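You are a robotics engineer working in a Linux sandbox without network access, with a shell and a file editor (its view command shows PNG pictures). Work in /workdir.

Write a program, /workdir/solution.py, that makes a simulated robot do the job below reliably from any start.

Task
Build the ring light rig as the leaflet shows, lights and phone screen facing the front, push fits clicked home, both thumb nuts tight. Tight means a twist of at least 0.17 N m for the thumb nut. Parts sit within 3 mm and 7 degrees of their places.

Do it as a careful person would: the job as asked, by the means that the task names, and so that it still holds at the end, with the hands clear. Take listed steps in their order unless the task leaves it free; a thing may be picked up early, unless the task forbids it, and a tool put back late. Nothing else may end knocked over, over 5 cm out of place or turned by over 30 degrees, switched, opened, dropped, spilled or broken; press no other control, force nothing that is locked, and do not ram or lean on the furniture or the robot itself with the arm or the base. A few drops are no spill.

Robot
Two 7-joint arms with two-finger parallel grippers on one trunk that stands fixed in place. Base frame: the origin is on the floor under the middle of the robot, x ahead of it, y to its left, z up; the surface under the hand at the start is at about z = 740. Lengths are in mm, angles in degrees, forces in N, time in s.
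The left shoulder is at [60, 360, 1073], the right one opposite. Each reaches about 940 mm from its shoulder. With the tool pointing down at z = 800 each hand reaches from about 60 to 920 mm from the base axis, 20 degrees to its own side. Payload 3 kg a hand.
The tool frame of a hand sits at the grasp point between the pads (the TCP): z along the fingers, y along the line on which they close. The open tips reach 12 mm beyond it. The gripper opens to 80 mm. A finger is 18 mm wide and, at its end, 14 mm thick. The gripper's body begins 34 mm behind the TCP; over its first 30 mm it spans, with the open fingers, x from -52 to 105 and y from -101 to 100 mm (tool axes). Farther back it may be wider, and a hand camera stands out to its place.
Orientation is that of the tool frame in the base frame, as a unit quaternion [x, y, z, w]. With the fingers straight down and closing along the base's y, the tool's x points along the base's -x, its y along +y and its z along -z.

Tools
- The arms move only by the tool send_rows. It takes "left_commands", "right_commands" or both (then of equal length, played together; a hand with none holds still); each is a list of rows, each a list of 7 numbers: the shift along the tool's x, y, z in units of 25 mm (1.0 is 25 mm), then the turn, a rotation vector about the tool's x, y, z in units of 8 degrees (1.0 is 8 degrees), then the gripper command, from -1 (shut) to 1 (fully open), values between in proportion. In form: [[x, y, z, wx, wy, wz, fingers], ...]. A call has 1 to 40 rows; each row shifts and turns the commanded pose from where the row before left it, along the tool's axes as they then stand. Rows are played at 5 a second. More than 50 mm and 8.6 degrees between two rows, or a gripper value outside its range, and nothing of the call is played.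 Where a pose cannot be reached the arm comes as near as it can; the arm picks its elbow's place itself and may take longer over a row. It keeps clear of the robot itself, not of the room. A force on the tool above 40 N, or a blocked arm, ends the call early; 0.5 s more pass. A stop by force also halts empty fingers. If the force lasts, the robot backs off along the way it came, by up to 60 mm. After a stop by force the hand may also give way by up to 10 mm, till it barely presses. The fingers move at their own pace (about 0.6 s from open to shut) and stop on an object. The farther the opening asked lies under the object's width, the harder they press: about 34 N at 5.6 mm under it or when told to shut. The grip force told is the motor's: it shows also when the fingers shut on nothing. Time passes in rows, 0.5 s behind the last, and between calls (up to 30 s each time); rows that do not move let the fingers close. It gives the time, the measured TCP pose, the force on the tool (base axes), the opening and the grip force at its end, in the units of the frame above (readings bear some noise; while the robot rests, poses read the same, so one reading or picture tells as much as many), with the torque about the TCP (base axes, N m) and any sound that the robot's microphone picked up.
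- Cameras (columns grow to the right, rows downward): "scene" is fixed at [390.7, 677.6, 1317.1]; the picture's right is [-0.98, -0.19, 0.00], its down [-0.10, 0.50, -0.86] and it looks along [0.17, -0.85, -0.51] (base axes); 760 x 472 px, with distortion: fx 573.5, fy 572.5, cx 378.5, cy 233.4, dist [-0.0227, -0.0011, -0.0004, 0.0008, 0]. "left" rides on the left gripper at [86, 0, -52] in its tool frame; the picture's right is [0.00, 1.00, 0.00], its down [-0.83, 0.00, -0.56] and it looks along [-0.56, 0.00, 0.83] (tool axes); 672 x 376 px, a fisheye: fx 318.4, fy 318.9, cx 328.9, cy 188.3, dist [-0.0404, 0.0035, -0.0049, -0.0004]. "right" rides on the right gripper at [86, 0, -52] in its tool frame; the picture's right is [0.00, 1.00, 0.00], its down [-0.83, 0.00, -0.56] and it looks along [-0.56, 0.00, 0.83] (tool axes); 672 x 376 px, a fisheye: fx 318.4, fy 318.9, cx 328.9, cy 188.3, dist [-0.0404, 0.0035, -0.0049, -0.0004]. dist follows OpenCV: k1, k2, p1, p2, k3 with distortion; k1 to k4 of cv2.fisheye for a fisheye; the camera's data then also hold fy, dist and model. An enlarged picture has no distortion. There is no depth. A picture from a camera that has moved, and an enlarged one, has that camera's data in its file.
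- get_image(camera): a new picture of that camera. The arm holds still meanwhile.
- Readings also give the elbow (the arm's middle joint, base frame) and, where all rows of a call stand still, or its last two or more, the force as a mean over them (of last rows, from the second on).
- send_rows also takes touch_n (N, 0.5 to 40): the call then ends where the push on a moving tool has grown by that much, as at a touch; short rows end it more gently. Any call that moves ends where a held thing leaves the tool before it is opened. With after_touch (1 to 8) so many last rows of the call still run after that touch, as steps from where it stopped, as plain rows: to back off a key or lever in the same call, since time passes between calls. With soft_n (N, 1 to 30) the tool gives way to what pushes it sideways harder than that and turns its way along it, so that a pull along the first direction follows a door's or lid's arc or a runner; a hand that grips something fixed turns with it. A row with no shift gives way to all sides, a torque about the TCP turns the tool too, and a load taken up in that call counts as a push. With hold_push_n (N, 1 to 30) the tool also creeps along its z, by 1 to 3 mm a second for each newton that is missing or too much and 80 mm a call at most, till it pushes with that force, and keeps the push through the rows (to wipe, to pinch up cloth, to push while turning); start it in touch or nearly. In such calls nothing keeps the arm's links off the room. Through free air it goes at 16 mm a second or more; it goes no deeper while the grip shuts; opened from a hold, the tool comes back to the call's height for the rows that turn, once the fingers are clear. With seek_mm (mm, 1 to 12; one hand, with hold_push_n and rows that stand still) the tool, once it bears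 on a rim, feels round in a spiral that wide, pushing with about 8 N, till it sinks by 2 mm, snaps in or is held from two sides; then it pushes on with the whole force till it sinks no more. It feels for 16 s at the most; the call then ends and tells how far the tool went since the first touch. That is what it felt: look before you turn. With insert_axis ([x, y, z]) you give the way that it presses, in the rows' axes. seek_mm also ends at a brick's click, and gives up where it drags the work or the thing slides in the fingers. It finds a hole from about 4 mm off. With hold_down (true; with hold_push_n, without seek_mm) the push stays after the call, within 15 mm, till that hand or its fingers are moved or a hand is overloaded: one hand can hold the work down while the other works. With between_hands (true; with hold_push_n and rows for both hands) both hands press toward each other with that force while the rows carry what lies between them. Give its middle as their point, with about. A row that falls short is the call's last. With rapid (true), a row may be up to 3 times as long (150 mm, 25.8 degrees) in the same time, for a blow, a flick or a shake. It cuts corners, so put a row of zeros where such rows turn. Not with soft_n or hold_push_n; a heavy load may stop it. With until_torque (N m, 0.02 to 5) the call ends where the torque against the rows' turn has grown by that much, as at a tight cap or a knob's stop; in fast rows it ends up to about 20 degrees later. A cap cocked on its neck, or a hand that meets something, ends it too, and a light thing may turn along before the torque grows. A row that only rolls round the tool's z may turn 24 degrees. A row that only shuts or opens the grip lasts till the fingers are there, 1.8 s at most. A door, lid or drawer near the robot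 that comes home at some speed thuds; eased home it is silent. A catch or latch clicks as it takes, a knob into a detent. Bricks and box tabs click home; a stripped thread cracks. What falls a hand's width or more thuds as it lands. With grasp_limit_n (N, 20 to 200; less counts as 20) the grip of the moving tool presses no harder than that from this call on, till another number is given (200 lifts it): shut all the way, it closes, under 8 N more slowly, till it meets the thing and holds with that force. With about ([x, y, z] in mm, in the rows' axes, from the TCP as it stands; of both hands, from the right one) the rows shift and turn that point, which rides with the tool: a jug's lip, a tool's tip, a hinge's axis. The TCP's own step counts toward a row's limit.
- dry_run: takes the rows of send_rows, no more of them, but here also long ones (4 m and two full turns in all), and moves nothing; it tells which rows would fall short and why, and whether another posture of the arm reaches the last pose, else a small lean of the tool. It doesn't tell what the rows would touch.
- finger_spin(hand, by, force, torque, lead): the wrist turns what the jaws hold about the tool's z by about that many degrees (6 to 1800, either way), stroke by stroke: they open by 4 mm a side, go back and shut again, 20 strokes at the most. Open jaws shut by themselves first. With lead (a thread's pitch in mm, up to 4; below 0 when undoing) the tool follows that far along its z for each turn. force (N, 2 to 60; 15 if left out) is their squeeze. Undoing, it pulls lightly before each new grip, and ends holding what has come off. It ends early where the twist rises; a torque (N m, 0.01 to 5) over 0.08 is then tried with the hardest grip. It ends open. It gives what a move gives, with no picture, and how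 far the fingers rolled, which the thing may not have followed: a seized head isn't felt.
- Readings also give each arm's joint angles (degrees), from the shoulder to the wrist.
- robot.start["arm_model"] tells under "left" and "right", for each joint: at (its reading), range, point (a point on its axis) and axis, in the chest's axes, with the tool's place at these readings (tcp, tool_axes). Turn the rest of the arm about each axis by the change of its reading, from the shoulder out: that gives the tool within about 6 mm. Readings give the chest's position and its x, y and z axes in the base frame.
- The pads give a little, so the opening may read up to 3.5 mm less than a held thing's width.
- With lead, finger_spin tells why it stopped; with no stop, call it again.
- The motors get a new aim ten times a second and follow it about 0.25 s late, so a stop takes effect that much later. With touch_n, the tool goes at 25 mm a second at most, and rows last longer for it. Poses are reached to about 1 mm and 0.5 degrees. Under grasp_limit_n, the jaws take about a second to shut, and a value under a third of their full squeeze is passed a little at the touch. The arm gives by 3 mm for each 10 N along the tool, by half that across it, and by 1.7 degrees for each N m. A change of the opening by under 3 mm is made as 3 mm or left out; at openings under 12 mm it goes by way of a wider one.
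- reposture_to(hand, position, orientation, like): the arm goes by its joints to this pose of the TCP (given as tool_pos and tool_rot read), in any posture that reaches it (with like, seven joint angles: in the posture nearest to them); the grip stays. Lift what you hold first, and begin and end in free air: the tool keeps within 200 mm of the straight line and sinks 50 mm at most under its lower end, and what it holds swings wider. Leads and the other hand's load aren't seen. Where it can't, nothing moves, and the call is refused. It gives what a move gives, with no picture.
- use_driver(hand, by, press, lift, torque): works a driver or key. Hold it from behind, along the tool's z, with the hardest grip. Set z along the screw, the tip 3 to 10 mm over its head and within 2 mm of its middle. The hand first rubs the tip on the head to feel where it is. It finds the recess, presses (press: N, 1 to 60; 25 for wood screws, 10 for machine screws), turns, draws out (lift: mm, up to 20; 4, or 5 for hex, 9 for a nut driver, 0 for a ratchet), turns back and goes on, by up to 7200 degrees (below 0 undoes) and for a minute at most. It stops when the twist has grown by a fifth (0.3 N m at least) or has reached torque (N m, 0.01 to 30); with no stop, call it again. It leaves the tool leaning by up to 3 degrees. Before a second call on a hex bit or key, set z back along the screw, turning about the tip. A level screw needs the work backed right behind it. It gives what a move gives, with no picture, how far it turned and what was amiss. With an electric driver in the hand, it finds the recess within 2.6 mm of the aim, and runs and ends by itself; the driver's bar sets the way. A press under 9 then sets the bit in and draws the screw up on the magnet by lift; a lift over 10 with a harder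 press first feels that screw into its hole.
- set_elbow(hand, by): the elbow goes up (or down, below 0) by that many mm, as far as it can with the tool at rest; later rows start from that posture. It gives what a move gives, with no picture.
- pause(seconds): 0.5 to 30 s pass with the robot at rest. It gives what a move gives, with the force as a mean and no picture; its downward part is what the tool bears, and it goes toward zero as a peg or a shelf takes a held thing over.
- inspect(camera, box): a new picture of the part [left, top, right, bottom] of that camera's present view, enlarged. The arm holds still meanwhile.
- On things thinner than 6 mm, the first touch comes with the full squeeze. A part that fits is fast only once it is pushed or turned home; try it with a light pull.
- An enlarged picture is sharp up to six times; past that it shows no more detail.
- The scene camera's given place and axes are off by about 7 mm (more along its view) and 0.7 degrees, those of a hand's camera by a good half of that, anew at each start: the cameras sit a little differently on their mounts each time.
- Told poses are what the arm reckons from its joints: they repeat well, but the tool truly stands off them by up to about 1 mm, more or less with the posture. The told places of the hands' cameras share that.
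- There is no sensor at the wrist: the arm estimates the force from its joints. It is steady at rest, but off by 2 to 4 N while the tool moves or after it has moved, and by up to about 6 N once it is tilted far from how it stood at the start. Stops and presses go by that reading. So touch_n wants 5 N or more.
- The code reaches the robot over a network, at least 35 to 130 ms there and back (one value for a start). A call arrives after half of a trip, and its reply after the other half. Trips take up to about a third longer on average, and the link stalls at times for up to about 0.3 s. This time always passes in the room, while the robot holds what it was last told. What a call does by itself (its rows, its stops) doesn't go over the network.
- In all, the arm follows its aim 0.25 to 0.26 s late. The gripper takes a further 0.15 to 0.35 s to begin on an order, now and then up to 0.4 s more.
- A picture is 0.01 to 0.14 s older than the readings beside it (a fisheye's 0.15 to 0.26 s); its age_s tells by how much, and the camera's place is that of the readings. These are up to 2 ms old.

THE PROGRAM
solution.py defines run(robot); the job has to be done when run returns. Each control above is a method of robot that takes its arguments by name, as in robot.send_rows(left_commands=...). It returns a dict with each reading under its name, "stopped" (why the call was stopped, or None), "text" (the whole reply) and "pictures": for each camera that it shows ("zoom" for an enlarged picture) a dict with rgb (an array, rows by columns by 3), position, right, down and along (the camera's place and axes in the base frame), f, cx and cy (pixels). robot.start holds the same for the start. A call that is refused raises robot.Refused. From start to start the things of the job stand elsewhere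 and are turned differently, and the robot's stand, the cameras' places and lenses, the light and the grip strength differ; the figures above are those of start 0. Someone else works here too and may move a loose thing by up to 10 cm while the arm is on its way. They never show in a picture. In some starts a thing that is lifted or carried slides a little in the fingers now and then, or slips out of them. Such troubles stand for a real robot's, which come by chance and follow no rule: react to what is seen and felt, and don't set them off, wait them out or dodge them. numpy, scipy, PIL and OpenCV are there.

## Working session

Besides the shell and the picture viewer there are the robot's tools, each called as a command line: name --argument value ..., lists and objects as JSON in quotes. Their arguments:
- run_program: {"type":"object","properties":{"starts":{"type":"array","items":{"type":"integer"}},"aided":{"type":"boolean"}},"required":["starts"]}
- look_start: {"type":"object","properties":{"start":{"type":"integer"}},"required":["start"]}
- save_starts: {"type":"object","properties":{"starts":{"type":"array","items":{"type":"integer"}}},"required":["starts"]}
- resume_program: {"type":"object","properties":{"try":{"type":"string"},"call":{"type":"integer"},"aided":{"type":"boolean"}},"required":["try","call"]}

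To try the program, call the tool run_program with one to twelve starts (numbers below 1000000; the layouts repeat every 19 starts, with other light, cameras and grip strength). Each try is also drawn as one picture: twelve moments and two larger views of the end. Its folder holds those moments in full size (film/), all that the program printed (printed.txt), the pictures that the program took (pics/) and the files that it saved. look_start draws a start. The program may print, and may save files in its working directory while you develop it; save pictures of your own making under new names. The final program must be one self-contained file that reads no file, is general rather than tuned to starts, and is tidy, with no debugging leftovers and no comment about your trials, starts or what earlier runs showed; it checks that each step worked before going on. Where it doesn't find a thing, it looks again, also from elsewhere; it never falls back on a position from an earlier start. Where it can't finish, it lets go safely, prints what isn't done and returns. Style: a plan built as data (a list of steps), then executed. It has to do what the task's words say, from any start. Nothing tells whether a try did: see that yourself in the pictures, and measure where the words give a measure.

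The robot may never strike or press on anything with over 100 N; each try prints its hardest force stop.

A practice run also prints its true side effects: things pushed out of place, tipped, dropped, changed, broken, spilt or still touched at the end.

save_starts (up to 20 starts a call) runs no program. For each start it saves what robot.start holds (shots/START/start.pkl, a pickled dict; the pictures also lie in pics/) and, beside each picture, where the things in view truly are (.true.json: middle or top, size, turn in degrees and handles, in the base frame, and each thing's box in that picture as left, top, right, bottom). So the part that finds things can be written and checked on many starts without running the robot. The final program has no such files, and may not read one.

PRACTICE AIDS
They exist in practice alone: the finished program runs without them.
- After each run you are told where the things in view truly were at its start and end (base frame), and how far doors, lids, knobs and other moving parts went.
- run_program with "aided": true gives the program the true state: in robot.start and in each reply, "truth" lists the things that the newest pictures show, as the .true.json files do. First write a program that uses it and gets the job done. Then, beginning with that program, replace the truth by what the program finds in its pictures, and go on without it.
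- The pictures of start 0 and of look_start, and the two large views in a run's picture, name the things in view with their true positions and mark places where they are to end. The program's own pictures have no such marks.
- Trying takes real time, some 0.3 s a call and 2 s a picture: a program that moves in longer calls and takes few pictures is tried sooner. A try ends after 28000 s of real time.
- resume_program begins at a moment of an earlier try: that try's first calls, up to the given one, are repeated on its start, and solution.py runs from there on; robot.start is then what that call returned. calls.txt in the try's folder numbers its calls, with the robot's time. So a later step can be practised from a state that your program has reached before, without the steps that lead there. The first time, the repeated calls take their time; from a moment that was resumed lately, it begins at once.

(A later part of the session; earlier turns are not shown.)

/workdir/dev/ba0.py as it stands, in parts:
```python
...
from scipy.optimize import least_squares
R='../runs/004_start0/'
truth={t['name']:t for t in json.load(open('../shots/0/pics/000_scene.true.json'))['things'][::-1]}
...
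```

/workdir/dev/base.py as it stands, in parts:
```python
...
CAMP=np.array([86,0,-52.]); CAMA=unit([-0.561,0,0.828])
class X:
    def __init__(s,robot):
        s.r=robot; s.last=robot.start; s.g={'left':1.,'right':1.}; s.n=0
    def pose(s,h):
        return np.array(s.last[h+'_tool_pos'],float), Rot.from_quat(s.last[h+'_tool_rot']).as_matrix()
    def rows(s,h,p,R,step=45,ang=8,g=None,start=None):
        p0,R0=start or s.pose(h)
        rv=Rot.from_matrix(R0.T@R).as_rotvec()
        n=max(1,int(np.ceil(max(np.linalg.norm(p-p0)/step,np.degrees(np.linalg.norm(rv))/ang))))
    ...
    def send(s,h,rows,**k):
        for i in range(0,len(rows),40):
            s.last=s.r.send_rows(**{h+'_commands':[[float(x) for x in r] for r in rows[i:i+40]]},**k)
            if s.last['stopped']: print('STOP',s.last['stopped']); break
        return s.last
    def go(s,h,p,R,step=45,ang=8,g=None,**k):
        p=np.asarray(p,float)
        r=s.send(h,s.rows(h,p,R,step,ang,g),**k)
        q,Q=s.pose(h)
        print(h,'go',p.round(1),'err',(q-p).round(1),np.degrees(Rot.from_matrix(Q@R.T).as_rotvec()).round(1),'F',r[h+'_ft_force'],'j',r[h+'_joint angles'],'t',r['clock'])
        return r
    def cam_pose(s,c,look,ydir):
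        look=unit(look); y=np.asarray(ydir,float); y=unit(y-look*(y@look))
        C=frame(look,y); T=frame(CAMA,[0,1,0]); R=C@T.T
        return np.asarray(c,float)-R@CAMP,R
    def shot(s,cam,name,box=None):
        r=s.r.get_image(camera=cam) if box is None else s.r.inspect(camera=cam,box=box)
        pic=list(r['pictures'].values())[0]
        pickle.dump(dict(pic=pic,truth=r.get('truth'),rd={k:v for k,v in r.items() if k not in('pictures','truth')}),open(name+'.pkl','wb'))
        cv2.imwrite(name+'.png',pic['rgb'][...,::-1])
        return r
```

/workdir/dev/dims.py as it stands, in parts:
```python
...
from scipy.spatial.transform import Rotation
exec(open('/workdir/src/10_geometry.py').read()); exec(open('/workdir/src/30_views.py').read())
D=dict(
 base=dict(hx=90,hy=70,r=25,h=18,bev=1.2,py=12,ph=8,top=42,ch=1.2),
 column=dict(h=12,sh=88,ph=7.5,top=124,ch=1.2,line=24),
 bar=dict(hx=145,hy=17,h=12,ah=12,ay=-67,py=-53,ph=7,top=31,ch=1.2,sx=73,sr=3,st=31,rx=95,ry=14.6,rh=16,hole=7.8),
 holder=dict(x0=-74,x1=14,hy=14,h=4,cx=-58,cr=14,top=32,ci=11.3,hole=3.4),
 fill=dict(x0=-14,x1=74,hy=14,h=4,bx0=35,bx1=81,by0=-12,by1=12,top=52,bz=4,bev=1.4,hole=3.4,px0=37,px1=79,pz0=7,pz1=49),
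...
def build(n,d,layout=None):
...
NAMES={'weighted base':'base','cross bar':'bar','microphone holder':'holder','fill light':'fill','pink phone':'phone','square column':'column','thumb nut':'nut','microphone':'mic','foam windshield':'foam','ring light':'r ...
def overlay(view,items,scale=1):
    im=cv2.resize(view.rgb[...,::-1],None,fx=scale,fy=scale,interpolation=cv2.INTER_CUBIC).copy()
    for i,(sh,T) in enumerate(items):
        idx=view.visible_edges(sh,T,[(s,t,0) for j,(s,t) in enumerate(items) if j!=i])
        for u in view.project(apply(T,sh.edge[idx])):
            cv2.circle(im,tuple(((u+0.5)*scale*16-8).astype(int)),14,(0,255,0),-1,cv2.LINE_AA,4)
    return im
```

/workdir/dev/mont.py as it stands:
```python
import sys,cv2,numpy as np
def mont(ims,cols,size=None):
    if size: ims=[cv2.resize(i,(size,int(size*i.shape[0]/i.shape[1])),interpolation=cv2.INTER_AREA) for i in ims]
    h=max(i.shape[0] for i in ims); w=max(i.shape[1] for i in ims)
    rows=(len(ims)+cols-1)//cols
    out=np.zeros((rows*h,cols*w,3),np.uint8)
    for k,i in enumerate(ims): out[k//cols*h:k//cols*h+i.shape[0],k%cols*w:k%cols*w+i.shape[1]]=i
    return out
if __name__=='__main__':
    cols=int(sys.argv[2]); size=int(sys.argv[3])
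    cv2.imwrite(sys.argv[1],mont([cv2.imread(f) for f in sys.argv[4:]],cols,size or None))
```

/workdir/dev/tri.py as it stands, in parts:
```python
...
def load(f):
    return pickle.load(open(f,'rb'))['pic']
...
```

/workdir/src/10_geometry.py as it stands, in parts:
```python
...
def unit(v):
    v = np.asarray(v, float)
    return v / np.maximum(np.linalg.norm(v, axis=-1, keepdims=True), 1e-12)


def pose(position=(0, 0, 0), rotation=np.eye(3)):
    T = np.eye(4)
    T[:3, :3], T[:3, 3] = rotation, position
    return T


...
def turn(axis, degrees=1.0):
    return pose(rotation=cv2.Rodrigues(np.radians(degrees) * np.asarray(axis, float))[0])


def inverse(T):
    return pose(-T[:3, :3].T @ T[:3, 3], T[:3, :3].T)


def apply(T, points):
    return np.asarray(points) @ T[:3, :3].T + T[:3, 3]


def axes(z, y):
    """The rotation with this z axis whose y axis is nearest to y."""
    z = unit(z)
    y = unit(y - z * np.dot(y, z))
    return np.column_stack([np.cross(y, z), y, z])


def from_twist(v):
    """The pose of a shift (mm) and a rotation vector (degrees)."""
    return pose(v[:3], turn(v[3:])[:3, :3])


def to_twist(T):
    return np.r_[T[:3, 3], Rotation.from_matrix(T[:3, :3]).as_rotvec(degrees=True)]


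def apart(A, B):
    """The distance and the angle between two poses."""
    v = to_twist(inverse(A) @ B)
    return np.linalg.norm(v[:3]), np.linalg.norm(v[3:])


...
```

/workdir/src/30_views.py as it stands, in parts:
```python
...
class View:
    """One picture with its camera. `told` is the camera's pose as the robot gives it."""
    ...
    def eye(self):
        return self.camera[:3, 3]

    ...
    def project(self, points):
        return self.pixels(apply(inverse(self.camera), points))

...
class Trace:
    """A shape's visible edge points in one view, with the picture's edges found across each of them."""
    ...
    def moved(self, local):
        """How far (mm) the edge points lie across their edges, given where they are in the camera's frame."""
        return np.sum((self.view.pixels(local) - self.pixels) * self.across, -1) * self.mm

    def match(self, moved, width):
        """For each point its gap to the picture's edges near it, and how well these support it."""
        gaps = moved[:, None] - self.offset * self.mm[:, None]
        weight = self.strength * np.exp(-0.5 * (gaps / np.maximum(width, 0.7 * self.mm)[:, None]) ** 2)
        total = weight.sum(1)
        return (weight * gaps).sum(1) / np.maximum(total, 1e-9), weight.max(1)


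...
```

View /workdir/dev/m1.png

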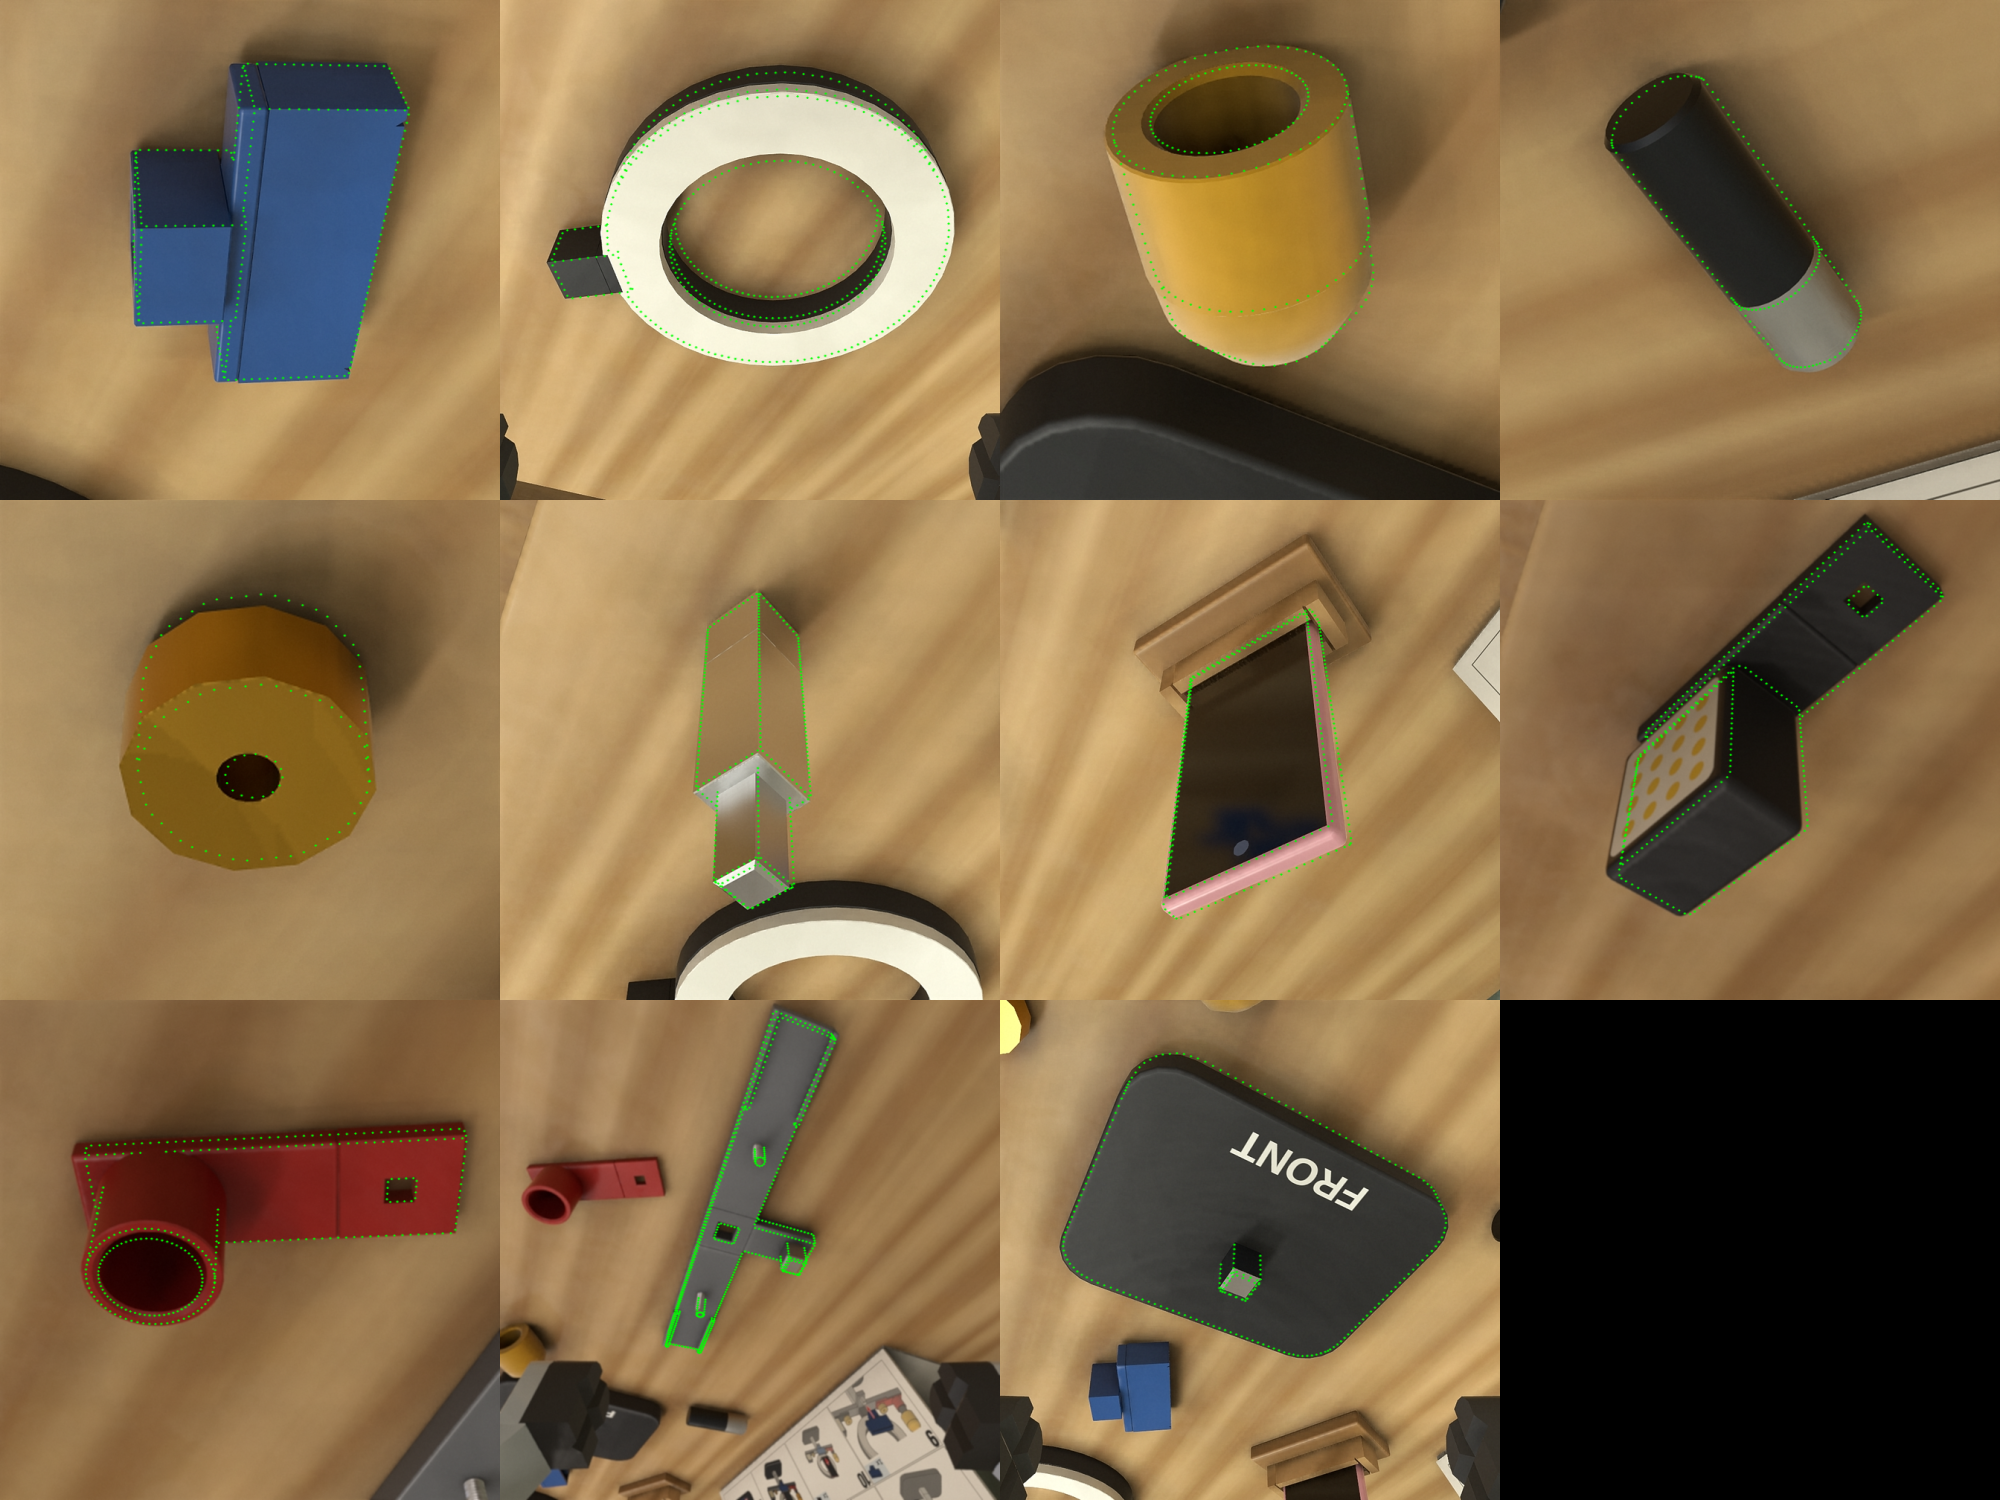

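```bash
cd /workdir/dev; cat > ba.py <<'EOF'
from dims import *
from mont import mont
def ba(obs,P,C,D,fixed=(),rounds=(2.5,2,1.5,1,1,0.7,0.7),zprior=None,free_cam=True,kin=(0.3,0.05),verbose=True):
    """obs: list of (pic, camkey, [objkeys]); P: objkey->(shape name, T, spread6 in world axes)"""
    views=[View(p) for p,_,_ in obs]
    names=sorted({P[k][0] for o in obs for k in o[2]})
    dk=[(n,k) for n in names for k in D[n] if (n,k) not in fixed and n not in fixed]
    D0={n:dict(D[n]) for n in D}
    ok=list(P); ck=list(C)
    nd=len(dk); io=nd; ic=io+6*len(ok); iv=ic+6*len(ck); N=iv+6*len(views)
    x=np.zeros(N); sp=np.r_[np.full(nd,2.0),np.concatenate([P[k][2] for k in ok]),np.tile([5,5,5,.5,.5,.5] if free_cam else [1e-3]*6,len(ck)),np.tile([kin[0]]*3+[kin[1]]*3,len(views))]
    def objT(x,k):
        i=io+6*ok.index(k); T=P[k][1]; return pose(T[:3,3]+x[i:i+3],turn(x[i+3:i+6])[:3,:3]@T[:3,:3])
    def camT(x,j):
        i=ic+6*ck.index(obs[j][1]); return views[j].told@C[obs[j][1]]@from_twist(x[i:i+6])@from_twist(x[iv+6*j:iv+6*j+6])
    for reach in rounds:
        for i,(n,k) in enumerate(dk): D[n][k]=D0[n][k]+x[i]
        sh={n:build(n,D[n]) for n in names}
        dP={}
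        for i,(n,k) in enumerate(dk):
            dP[i]=(build(n,{**D[n],k:D[n][k]+0.01},sh[n].layout).edge-sh[n].edge)/0.01
        blocks=[]
        for j,(p,c,keys) in enumerate(obs):
            views[j].camera=camT(x,j)
            for k in keys:
                n=P[k][0]; T=objT(x,k)
                tr=Trace(views[j],sh[n],T,reach*1.5,[(sh[P[o][0]],objT(x,o),0) for o in keys if o!=k])
                if len(tr.index)<3: continue
                cols=[i for i,(m,_) in enumerate(dk) if m==n]; J=[]
                M=inverse(views[j].camera)@T
                for i in cols: J.append(tr.moved(apply(M,tr.points+0.01*dP[i][tr.index]))/0.01)
                rest=[*range(io+6*ok.index(k),io+6*ok.index(k)+6),*range(ic+6*ck.index(c),ic+6*ck.index(c)+6),*range(iv+6*j,iv+6*j+6)]
                for i in rest:
                    y=x.copy(); y[i]+=0.01; J.append(tr.moved(apply(inverse(camT(y,j))@objT(y,k),tr.points))/0.01)
                blocks.append((tr,np.array(cols+rest),np.array(J).T,j,k))
        d=np.zeros(N)
        for w in (reach*.6,reach*.5,reach*.4,reach*.3,reach*.25):
            A=np.diag(sp**-2.0); b=(x+d)/sp**2; sc={}
            for tr,cols,J,j,k in blocks:
                g,s=tr.match(J@d[cols],w); W=tr.share*s/(s+.15)/max(2*w,.5)**2
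                A[np.ix_(cols,cols)]+=J.T@(J*W[:,None]); b[cols]+=J.T@(W*g); sc[j,k]=np.average(s,weights=tr.share)
            d-=np.linalg.solve(A,b)
        x+=d
    sd=np.sqrt(np.diag(np.linalg.inv(A)))
    for i,(n,k) in enumerate(dk): D[n][k]=round(float(D0[n][k]+x[i]),2)
    if verbose:
        for n in names: print(n,' '.join(f"{k}={D[n][k]}({sd[i]:.1f})" for i,(m,k) in enumerate(dk) if m==n))
        for k in ok: print(k,x[io+6*ok.index(k):][:6].round(1),'score',[round(float(v),2) for (j,kk),v in sc.items() if kk==k])
        for c in ck: print(c,to_twist(C[c]@from_twist(x[ic+6*ck.index(c):][:6])).round(2),sd[ic+6*ck.index(c):][:6].round(2))
        print('view noise',x[iv:].reshape(-1,6).std(0).round(2))
    for j in range(len(views)): views[j].camera=camT(x,j)
    return views,{k:(P[k][0],objT(x,k),P[k][2]) for k in ok},{c:C[c]@from_twist(x[ic+6*ck.index(c):][:6]) for c in ck}
EOF
cat > ba1.py <<'EOF'
from ba import *
C,P0=pickle.load(open('ba0.pkl','rb'))
R='../runs/004_start0/'
D['nut'].update(r=13,h=12.5,ri=3.2); D['ring'].update(ro=80,wo=80,ri=52,wi=52,cz=106); D['cradle'].update(sh=20); D['holder'].update(cr=15,x0=-75)
D['bar'].update(sx=70)
P={n:(n,T,[1,1,.2,.05,.05,1] if n not in('cradle','foam','phone') else [1,1,1,1,1,1]) for n,T in P0.items()}
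P['nut']=('nut',pose((513,-171,740))@turn(Z,-102),[1,1,3,.1,.1,10])
P['rest']=('rest',pose((807,-416,740))@turn(Z,-121),[1,1,.2,.05,.05,1])
obs=[]
for name,n in NAMES.items():
    if n=='rest': continue
    for t in 'abc': obs.append((pickle.load(open(R+name.replace(' ','_')+'_'+t+'.pkl','rb'))['pic'],'left' if n in('bar','holder','fill') else 'right',[n]+(['rest'] if n=='phone' else [])))
views,P,C=ba(obs,P,C,D)
pickle.dump((C,P,D,obs),open('ba1.pkl','wb'))
sh={n:build(n,D[n]) for n in D}
cv2.imwrite('m1.png',mont([overlay(v,[(sh[k],P[k][1]) for k in o[2]]) for v,o in list(zip(views,obs))[0::3]],4,500))
s=sh['ring']; print(len(s.edge),(s.edge[:,2]<25).sum())
EOF
time python3 ba1.py
```

```text
bar hx=146.0(0.7) hy=18.03(0.1) h=11.37(0.1) ah=14.04(0.1) ay=-66.4(0.4) py=-52.51(0.3) ph=7.09(0.1) top=28.16(0.2) ch=0.04(0.1) sx=70.78(0.4) sr=2.62(0.1) st=30.27(0.3) rx=96.29(0.5) ry=15.09(0.1) rh=15.24(0.2) hole=7.3(0.1)
base hx=90.13(0.4) hy=69.88(0.3) r=24.37(0.3) h=17.31(0.9) bev=0.66(1.0) py=10.03(0.1) ph=8.02(0.1) top=37.96(0.3) ch=0.08(0.1)
column h=12.01(0.1) sh=88.95(0.4) ph=7.03(0.0) top=121.88(0.5) ch=0.01(0.1) line=24.0(2.0)
cradle h=13.96(0.1) sh=19.96(0.1) hx=39.57(0.2) hy=8.9(0.1) top=53.94(0.3) hole=8.45(0.1) line=27.0(2.0) sx=36.5(2.0) sy=6.0(2.0)
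fill x0=-14.09(0.2) x1=74.87(0.6) hy=14.08(0.1) h=5.46(0.2) bx0=35.7(0.3) bx1=82.06(0.6) by0=-12.83(0.1) by1=12.95(0.2) top=52.2(0.4) bz=6.38(0.3) bev=1.65(0.2) hole=3.59(0.1) px0=36.45(0.3) px1=78.82(0.6) pz0=8.62(0.3) pz1=48.56(0.4)
foam r=18.97(0.1) z1=25.71(0.2) r1=18.19(0.2) z2=33.72(0.4) r2=11.79(0.3) top=43.16(0.3) ri=13.1(0.1)
holder x0=-75.16(0.6) x1=13.95(0.2) hy=14.09(0.1) h=5.45(0.2) cx=-56.09(0.4) cr=15.26(0.1) top=31.48(0.3) ci=11.59(0.1) hole=3.58(0.1)
mic r=10.78(0.1) ch=1.19(0.4) z1=46.05(0.4) z2=68.22(0.5) r2=8.52(0.9) top=71.27(1.0)
nut r=13.53(0.1) h=12.11(0.2) ri=3.39(0.1)
phone hx=35.34(0.2) hy=4.53(0.1) top=142.84(0.9) bev=3.49(0.2) sx=31.99(0.1) sz0=3.0(2.0) sz1=137.62(0.9)
rest hx=49.56(0.2) hy=29.75(0.1) h=10.46(0.2) bx=43.61(0.2) by=13.25(0.1) top=29.18(0.3)
ring h=11.95(0.1) sh=32.26(0.6) cz=105.71(0.5) ro=79.58(0.3) ri=53.23(0.2) yb=12.4(0.2) ym=-4.28(0.2) yf=-11.8(0.2) wo=79.4(0.3) wi=53.44(0.2) hole=11.58(0.2)
cradle [-0.5 -0.6 -0.9  0.2 -0.6  0.3] score [0.64, 0.61, 0.62]
ring [-1.3 -0.8 -0.1 -0.   0.   0.2] score [0.74, 0.75, 0.76]
foam [-0.2 -0.2 -0.7 -0.7 -0.2 -0.1] score [0.66, 0.48, 0.6]
mic [-0.9 -0.8 -0.  -0.   0.   0. ] score [0.72, 0.69, 0.67]
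nut [-0.5  0.1  3.1 -0.  -0.  -0.1] score [0.73, 0.77, 0.75]
column [-0.8 -0.3 -0.  -0.   0.   0.4] score [0.68, 0.7, 0.74]
phone [-1.1 -0.3 -0.1 -0.   0.  -0.1] score [0.86, 0.72, 0.84]
fill [-1.  -0.1  0.   0.   0.  -0.3] score [0.68, 0.71, 0.61]
holder [-0.7  0.2  0.1 -0.   0.   0.4] score [0.47, 0.48, 0.5]
bar [-0.7 -0.2 -0.1  0.   0.  -0.4] score [0.63, 0.57, 0.52]
base [-0.6 -0.7  0.3 -0.   0.   0.3] score [0.82, 0.77, 0.81]
rest [-1.  -0.4 -0.   0.   0.   0.1] score [0.53, 0.48, 0.59]
right [ 1.87  2.34  0.86 -0.37 -0.32 -0.14] [0.47 0.26 1.2  0.05 0.11 0.14]
left [-4.08  4.67  1.05 -0.36 -0.26 -0.05] [0.59 0.33 1.57 0.06 0.15 0.19]
view noise [0.1  0.15 0.09 0.02 0.01 0.01]
836 76
real	0m7.808s
user	0m10.221s
sys	0m0.491s
```

View /workdir/dev/m1.png

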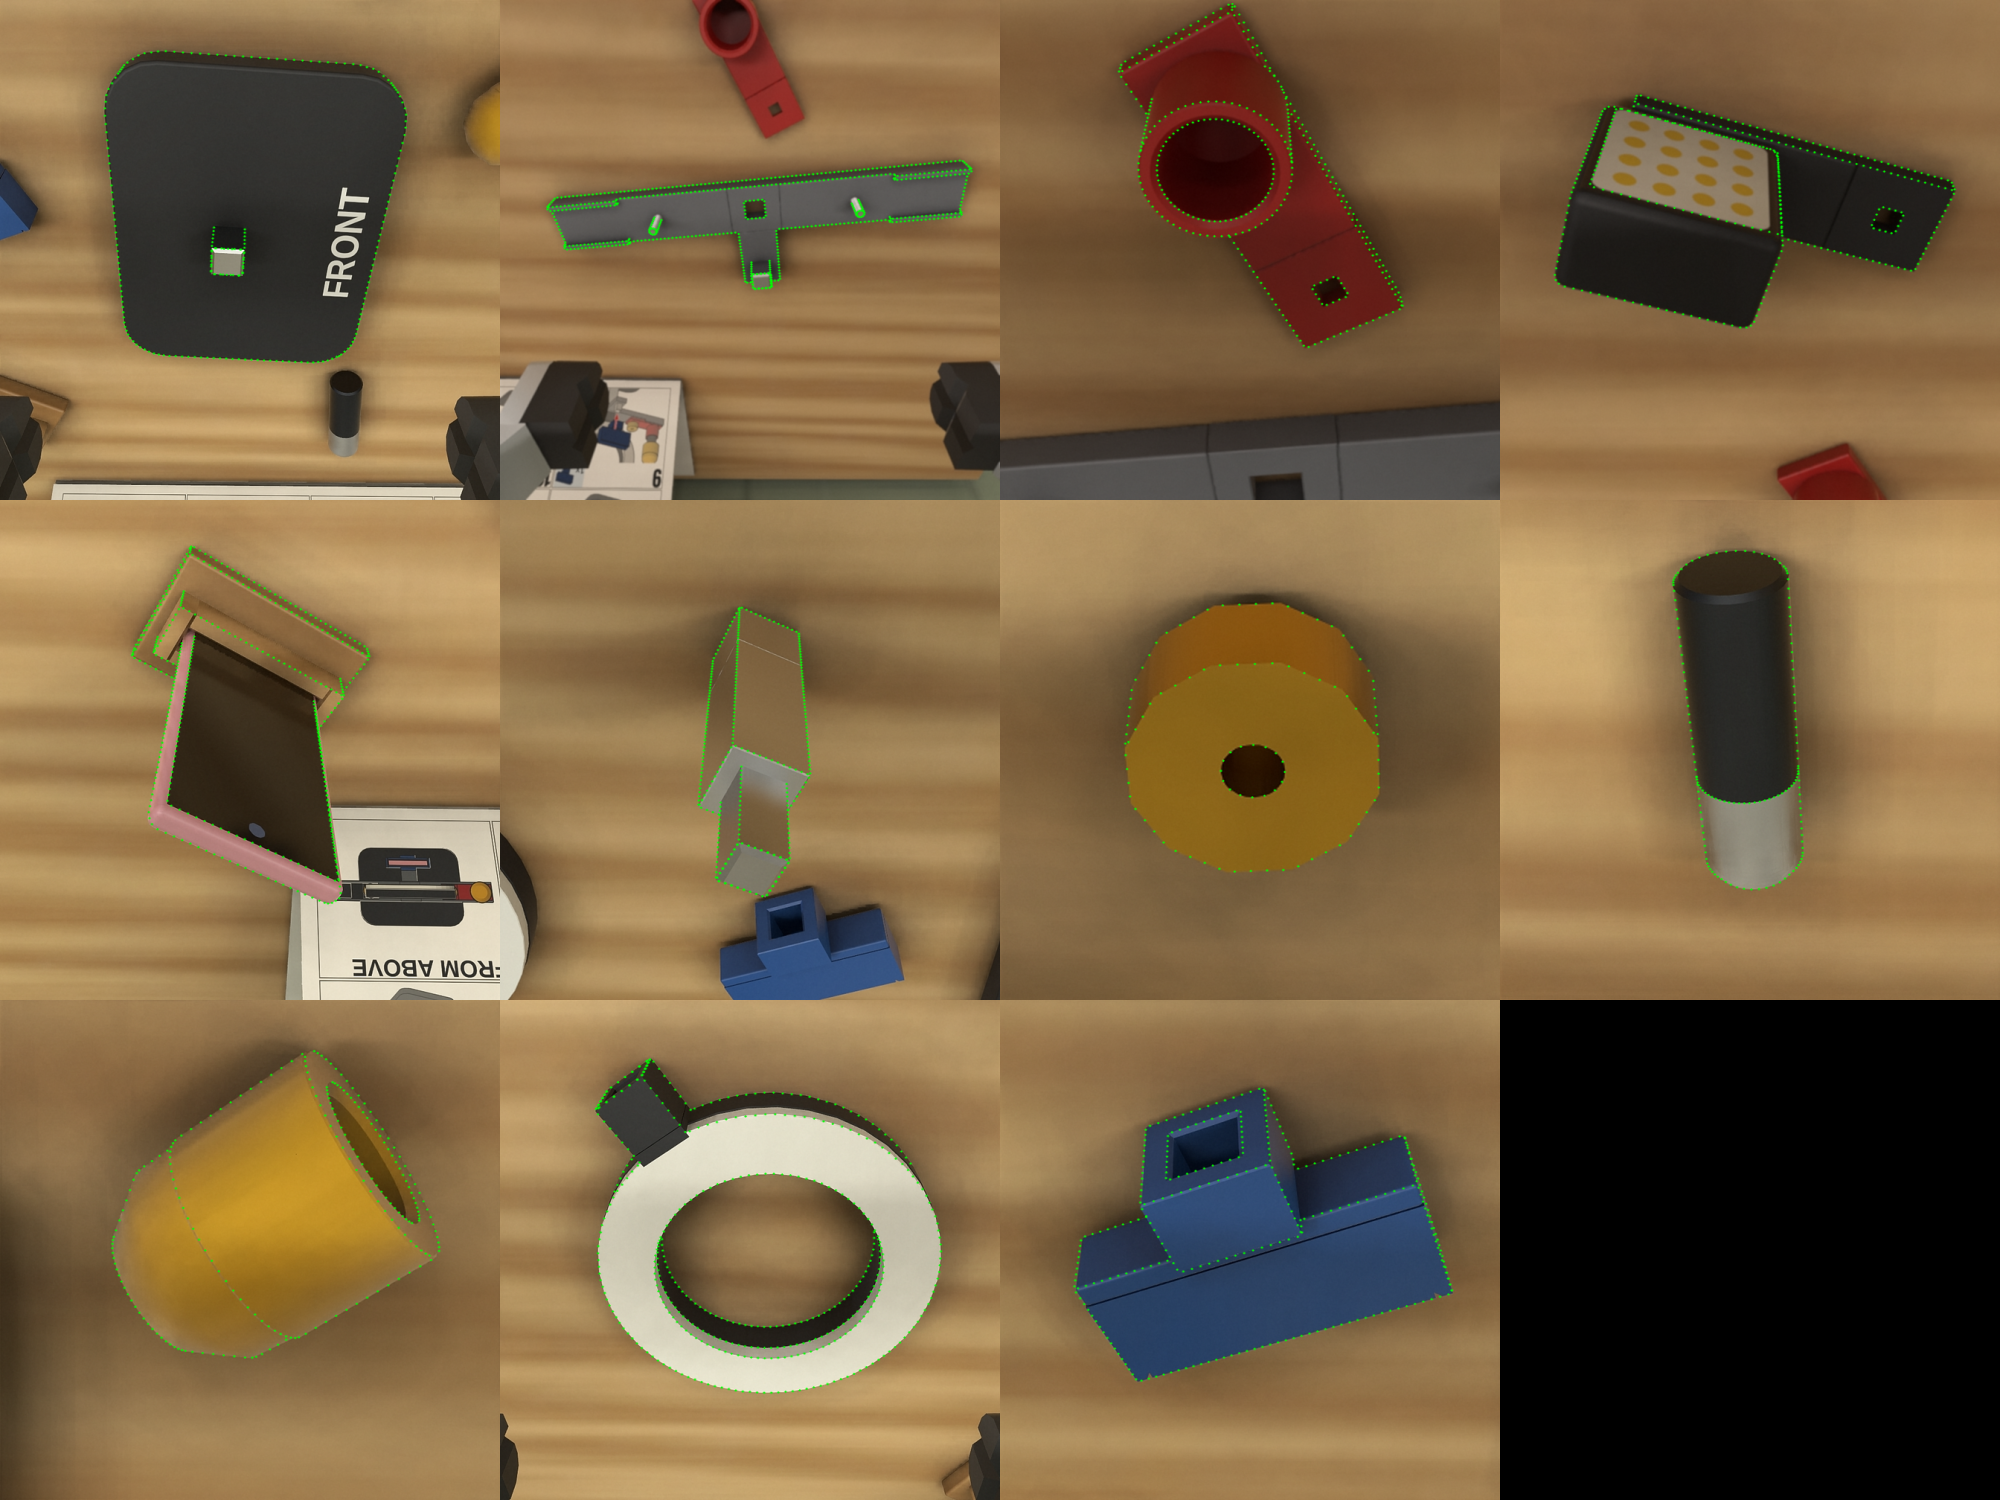

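```bash
cd /workdir; cat > src/40_kinematics.py <<'EOF'
# ---------------------------------------------------------------------------------------------
# Arm kinematics, for many postures at once
# ---------------------------------------------------------------------------------------------

class Kinematics:
    """One arm, built from the robot's own description of it."""

    EASY = np.array([0, 10, 0, 110, 0, 55, -45.0])
    STIFFNESS = np.array([0.3, 0.1, 1.0, 0.1, 0.6, 0.1, 0.15])

    def __init__(self, start, side):
        model = start["arm_model"][side]
        chest = pose(start["chest position"], np.transpose(start["chest axes"]))
        self.at = np.array(model["at"], float)
        self.low, self.high = np.array(model["range"], float).T
        self.point = apply(chest, np.array(model["point"], float))
        self.axis = unit(np.array(model["axis"], float) @ chest[:3, :3].T)
        self.tool = chest @ pose(model["tcp"], axes(model["tool_axes"][2], np.array(model["tool_axes"][1], float)))
        self.cross = np.array([np.cross(a, np.eye(3)).T for a in self.axis])
        self.shoulder = self.point[1]

    def links(self, q):
        """How each of the seven links has moved since the described posture: shape (n, 7, 4, 4)."""
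        angle = np.radians(np.atleast_2d(q) - self.at)[..., None, None]
        R = np.eye(3) + np.sin(angle) * self.cross + (1 - np.cos(angle)) * (self.cross @ self.cross)
        T = np.zeros(R.shape[:2] + (4, 4))
        T[..., :3, :3], T[..., 3, 3] = R, 1
        T[..., :3, 3] = self.point - (R @ self.point[..., None])[..., 0]
        for k in range(1, 7):
            T[:, k] = T[:, k - 1] @ T[:, k]
        return T

    def forward(self, q):
        return self.links(q)[:, 6] @ self.tool

    def solve(self, goals, q, rounds=30, relax=0.25):
        """Damped least squares from the postures q toward the goals; gives postures and which of them arrived."""
        q = np.array(np.broadcast_to(q, (len(goals), 7)), float)
        low, high = self.low + 3, self.high - 3
        low[3] = 32
        for k in range(rounds):
            T = self.links(q)
            tool = T[:, 6] @ self.tool
            spin = Rotation.from_matrix(goals[:, :3, :3] @ tool[:, :3, :3].transpose(0, 2, 1), assume_valid=True).as_rotvec()
            error = np.hstack([(goals[:, :3, 3] - tool[:, :3, 3]) / 300, spin])
            size = np.linalg.norm(error, axis=1, keepdims=True)
            if k == rounds - 1:
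                break
            axis = (T[..., :3, :3] @ self.axis[..., None])[..., 0]
            point = (T[..., :3, :3] @ self.point[..., None])[..., 0] + T[..., :3, 3]
            J = np.concatenate([np.cross(axis, tool[:, None, :3, 3] - point) / 300, axis], 2).transpose(0, 2, 1)
            room = np.minimum(q - low, high - q)
            pull = np.radians(self.EASY - q) * (self.STIFFNESS + np.clip(1 - room / 20, 0, 1)) * relax * (k < rounds - 6)
            error = error * np.minimum(1, 0.6 / np.maximum(size, 1e-9)) - (J @ pull[..., None])[..., 0]
            free = np.ones_like(q)
            for _ in range(2):
                weighted = J * free[:, None]
                gram = weighted @ J.transpose(0, 2, 1) + (1e-4 + 0.02 * np.minimum(size, 1)[..., None]) * np.eye(6)
                step = np.degrees(pull + (weighted.transpose(0, 2, 1) @ np.linalg.solve(gram, error[..., None]))[..., 0])
                free = np.where((q + step < low) | (q + step > high), 0.02, free)
            q = np.clip(q + step, low, high)
        return q, size[:, 0] < 0.003

    def postures(self, goals):
        """For each goal the easiest posture that reaches it, and its strain (infinite if there is none)."""
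        goals = np.asarray(goals)
        best, cost = np.tile(self.EASY, (len(goals), 1)), np.full(len(goals), np.inf)
        wrist = goals[:, :3, 3] - 207 * goals[:, :3, 2]
        near = np.flatnonzero(np.linalg.norm(wrist - self.shoulder, axis=1) < 810)
        seeds = [(0, 0, 40), (0, 0, -130), (40, -80, -45), (-40, 80, -45), (40, -80, -170), (-40, 80, 80)]
        for k, (third, fifth, last) in enumerate(seeds):
            todo = near if k < 2 else near[cost[near] > 2]
            if len(todo):
                q, reached = self.solve(goals[todo], np.array([0, 15, third, 105, fifth, 50, last], float))
                strain = np.where(reached, self.strain(q), np.inf)
                better = strain < cost[todo]
                best[todo[better]], cost[todo[better]] = q[better], strain[better]
        return best, cost

    def strain(self, q):
        """Grows near the joints' limits, with the arm stretched out and with the elbow swung aside."""
        room = np.minimum(q - self.low, self.high - q)
        return (3 * np.sum(np.clip(1 - room / 25, 0, 1) ** 2, -1) + 3 * np.clip((58 - q[..., 3]) / 25, 0, 2) ** 2
                + (q[..., 2] / 80) ** 2 + (q[..., 4] / 130) ** 2)


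EOF
cd dev; cat > k1.py <<'EOF'
from dims import *
import glob,time
exec(open('/workdir/src/40_kinematics.py').read())
st=pickle.load(open('../shots/0/start.pkl','rb'))
K={s:Kinematics(st,s) for s in('left','right')}
import re
for l in open('../runs/004_start0/printed.txt').read().split('\n')[::9]:
    m=re.match(r'(\w+) go \[(.*?)\] err \[(.*?)\].* j (\[.*\])',l)
    if m:
        p=np.array(m[2].split(),float)+np.array(m[3].split(),float); print((K[m[1]].forward(eval(m[4]))[0,:3,3]-p).round(1),end=' ')
rng=np.random.default_rng(0)
k=K['right']; q=rng.uniform([-60,-30,-40,40,-80,0,-200],[60,70,40,160,80,130,110],(1000,7)); G=k.forward(q)
t=time.time(); b,c=k.postures(G); print(time.time()-t,np.isfinite(c).mean(),(c<=k.strain(q)+.1).mean())
# reach of the vertical tool at the studs
for s in range(19):
    b=[t for t in json.load(open(f'../shots/{s}/pics/000_scene.true.json'))['things']+json.load(open(f'../shots/{s}/pics/000_right.true.json'))['things'] if t['name']=='weighted base'][0]
    B=pose([*b['centre'][:2],740])@turn(Z,b['yaw'])
    out=[]
    for x in(-126,-70,0,70,129):
        g=np.array([pose(apply(B,[x,10,145]),axes(-Z,turn(Z,a)[:3,1])) for a in range(0,360,45)])
        out.append('/'.join(f"{K[h].postures(g)[1].min():4.1f}" for h in K))
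    print(s,b['centre'][:2],b['yaw'],*out)
EOF
python3 k1.py
```

```text
[ 0.1 -0.1 -0.6] [0.7 0.3 0.2] [ 0.2 -0.2  0.1] [ 0.5  0.  -0. ] [-0.2 -0.9 -0. ] [-0.3 -0.3 -0.5] [-0.2  0.2 -0.3] [ 0.4 -0.3 -0.4] [0.1 0.6 0.3] [-0.  -0.6 -0.3] [ 0.3 -0.4 -0.3] [-0. -0. -0.] Traceback (most recent call last):
  File "/workdir/dev/k1.py", line 13, in <module>
    t=time.time(); b,c=k.postures(G); print(time.time()-t,np.isfinite(c).mean(),(c<=k.strain(q)+.1).mean())
                       ~~~~~~~~~~^^^
  File "<string>", line 74, in postures
  File "<string>", line 44, in solve
  File "scipy/spatial/transform/_rotation.pyx", line 1014, in scipy.spatial.transform._rotation.Rotation.from_matrix
TypeError: from_matrix() got an unexpected keyword argument 'assume_valid'
```

```bash
cd /workdir; python3 - <<'EOF'
s=open('src/40_kinematics.py').read()
s=s.replace("spin = Rotation.from_matrix(goals[:, :3, :3] @ tool[:, :3, :3].transpose(0, 2, 1), assume_valid=True).as_rotvec()",
"spin = rotation_vectors(goals[:, :3, :3] @ tool[:, :3, :3].transpose(0, 2, 1))")
open('src/40_kinematics.py','w').write(s)
s=open('src/10_geometry.py').read()
s=s.replace('''def to_twist(T):''','''def rotation_vectors(R):
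    """The rotation vectors (radians) of many rotations that fall short of a half turn."""
    skew = (R - R.transpose(0, 2, 1))[:, [2, 0, 1], [1, 2, 0]] / 2
    return unit(skew) * np.arctan2(np.linalg.norm(skew, axis=1), (np.trace(R, axis1=1, axis2=2) - 1) / 2)[:, None]


def to_twist(T):''')
open('src/10_geometry.py','w').write(s)
EOF
cd dev; python3 k1.py
```

```text
[ 0.1 -0.1 -0.6] [0.7 0.3 0.2] [ 0.2 -0.2  0.1] [ 0.5  0.  -0. ] [-0.2 -0.9 -0. ] [-0.3 -0.3 -0.5] [-0.2  0.2 -0.3] [ 0.4 -0.3 -0.4] [0.1 0.6 0.3] [-0.  -0.6 -0.3] [ 0.3 -0.4 -0.3] [-0. -0. -0.] 0.2299044132232666 1.0 0.984
0 [657.0, -228.0] 176.0  inf/ 0.0  inf/ 0.0  inf/ 0.0  0.3/ 0.0  0.0/ 0.0
1 [706.0, -244.0] 64.0  inf/ 0.0  inf/ 0.0  inf/ 0.0  inf/ 0.0  inf/ 0.0
2 [674.0, -246.0] 179.0  inf/ 0.0  inf/ 0.0  inf/ 0.0  inf/ 0.0  0.0/ 0.0
3 [750.0, -257.0] -74.0  inf/ 0.0  inf/ 0.0  inf/ 0.0  inf/ 0.0  inf/ 0.0
4 [790.0, -125.0] -53.0  0.0/ 0.0  inf/ 0.0  inf/ 0.0  inf/ 1.4  inf/ inf
5 [627.0, -161.0] -96.0  0.0/ 0.0  0.0/ 0.0  0.0/ 0.0  inf/ 0.0  inf/ 0.0
6 [511.0, -158.0] 79.0  0.0/ 0.0  0.0/ 0.0  0.0/ 0.0  0.0/ 0.0  0.0/ 0.0
7 [675.0, -222.0] -12.0  0.0/ 0.0  0.0/ 0.0  inf/ 0.0  inf/ 0.0  inf/ 0.0
8 [736.0, -107.0] 4.0  0.0/ 0.0  0.0/ 0.0  inf/ 0.0  inf/ 0.3  inf/ inf
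9 [721.0, -195.0] 142.0  inf/ 0.0  inf/ 0.0  inf/ 0.0  0.4/ 0.0  0.0/ 0.0
10 [677.0, -278.0] -90.0  inf/ 0.0  inf/ 0.0  inf/ 0.0  inf/ 0.0  inf/ 0.0
11 [819.0, -212.0] 114.0  inf/ 1.4  inf/ 0.0  inf/ 0.0  inf/ 0.0  inf/ 0.0
12 [516.0, -74.0] -9.0  0.0/ 0.0  0.0/ 0.0  0.0/ 0.0  0.0/ 0.0  0.0/ 0.0
13 [679.0, -259.0] -104.0  inf/ 0.0  inf/ 0.0  inf/ 0.0  inf/ 0.0  inf/ 0.0
14 [554.0, -403.0] -91.0  inf/ 0.0  inf/ 0.0  inf/ 0.0  inf/ 0.0  inf/ 0.0
15 [817.0, -116.0] 97.0  inf/ 0.0  inf/ 0.0  inf/ 0.0  inf/ 1.4  inf/ inf
16 [754.0, -78.0] -84.0  0.0/ 1.6  0.1/ 0.0  inf/ 0.0  inf/ 0.0  inf/ 0.0
17 [545.0, -118.0] 86.0  0.0/ 0.0  0.0/ 0.0  0.0/ 0.0  0.0/ 0.0  0.0/ 0.0
18 [550.0, -153.0] -164.0  0.0/ 0.0  0.0/ 0.0  0.0/ 0.0  0.0/ 0.0  0.0/ 0.2
```

```bash
cd /workdir; cat > dev/head.py <<'EOF'
import numpy as np, cv2, pickle, time
from scipy.spatial.transform import Rotation
EOF
sed -i 's/^class X:/class XX:/' dev/base.py
cat > dev/e3.py <<'EOF'
def run(robot):
    x=XX(robot)
    K={s:Kinematics(robot.start,s) for s in('left','right')}
    def rep(h,T,q=None):
        if q is None: q=K[h].postures([T])[0][0]
        t0=x.last['clock']; q0=np.array(x.last[h+'_joint angles'])
        try: x.last=robot.reposture_to(hand=h,position=T[:3,3].tolist(),orientation=Rotation.from_matrix(T[:3,:3]).as_quat().tolist(),like=q.tolist())
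        except robot.Refused as e: print('REFUSED',e); return
        p,R=x.pose(h)
        print('rep',h,'dq',np.abs(q-q0).max().round(),'t',round(x.last['clock']-t0,1),'err',np.round(apart(T,pose(p,R)),2),'qerr',(np.array(x.last[h+'_joint angles'])-q).round(1),x.last['stopped'])
    sc=View(robot.start['pictures']['scene'])
    for i,t in enumerate(robot.start['truth']):
        u=sc.project(np.array(t['centre'])); w=max(24,max(t['size'])*0.6*573/np.linalg.norm(sc.eye-t['centre']))
        r=x.shot('scene',f"sc_{t['name'].replace(' ','_')}_{i}",[int(u[0]-w*1.5),int(u[1]-w),int(u[0]+w*1.5),int(u[1]+w)])
    p,R=x.cam_pose([550,220,1080],[0,-1,0],[1,0,0]); 
    rep('right',pose((550,-120,1000),axes(-Z,Y))); print(x.last['text'])
    rep('left',pose(p,R))
    for a in (0,90,180,45):
        rep('right',pose((550,-120,1000),axes(-Z,turn(Z,a)[:3,1])))
        x.last=robot.pause(seconds=0.5)
        x.shot('left',f'grip{a}',[190,110,470,266]); pickle.dump(x.pose('right'),open(f'grip{a}_pose.pkl','wb'))
        x.shot('left',f'gripz{a}',[270,225,390,292])
        x.shot('left',f'gripw{a}')
    rep('right',pose((550,-120,1000),axes(-Z,turn(Z,90)[:3,1])))
    for g in (0,-1):
        x.send('right',[[0,0,0,0,0,0,g]]*5); print(x.last['right_grip_width'],x.last['right_finger_force'],x.last['clock'])
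        x.shot('left',f'gripg{g}',[270,225,390,292]); x.shot('right',f'own{g}',[160,240,500,376])
    x.send('right',[[0,0,0,0,0,0,1]]*5); x.shot('right','own1',[160,240,500,376]); x.shot('left','ownleft1',[160,240,500,376])
    x.shot('right','ownA',[150,260,250,360]); x.shot('right','ownB',[410,260,510,360])
    T=pose((550,-120,1000),axes(-Z,Y)); q,ok=K['right'].solve(T[None],np.array([-30,20,60,110,-30,50,0.]),relax=0); print(q,ok)
    rep('right',T,q[0])
    for i in range(3): x.go('right',[550,-150-30*i,1000],T[:3,:3])
    print(robot.dry_run(right_commands=[[0,-20,0,0,0,0,1],[-20,0,0,0,0,0,1]])['text'])
    x.shot('scene','armpic')
EOF
cat dev/head.py src/10_geometry.py src/30_views.py src/40_kinematics.py dev/base.py dev/e3.py > solution.py
```

```text
(no output)
```

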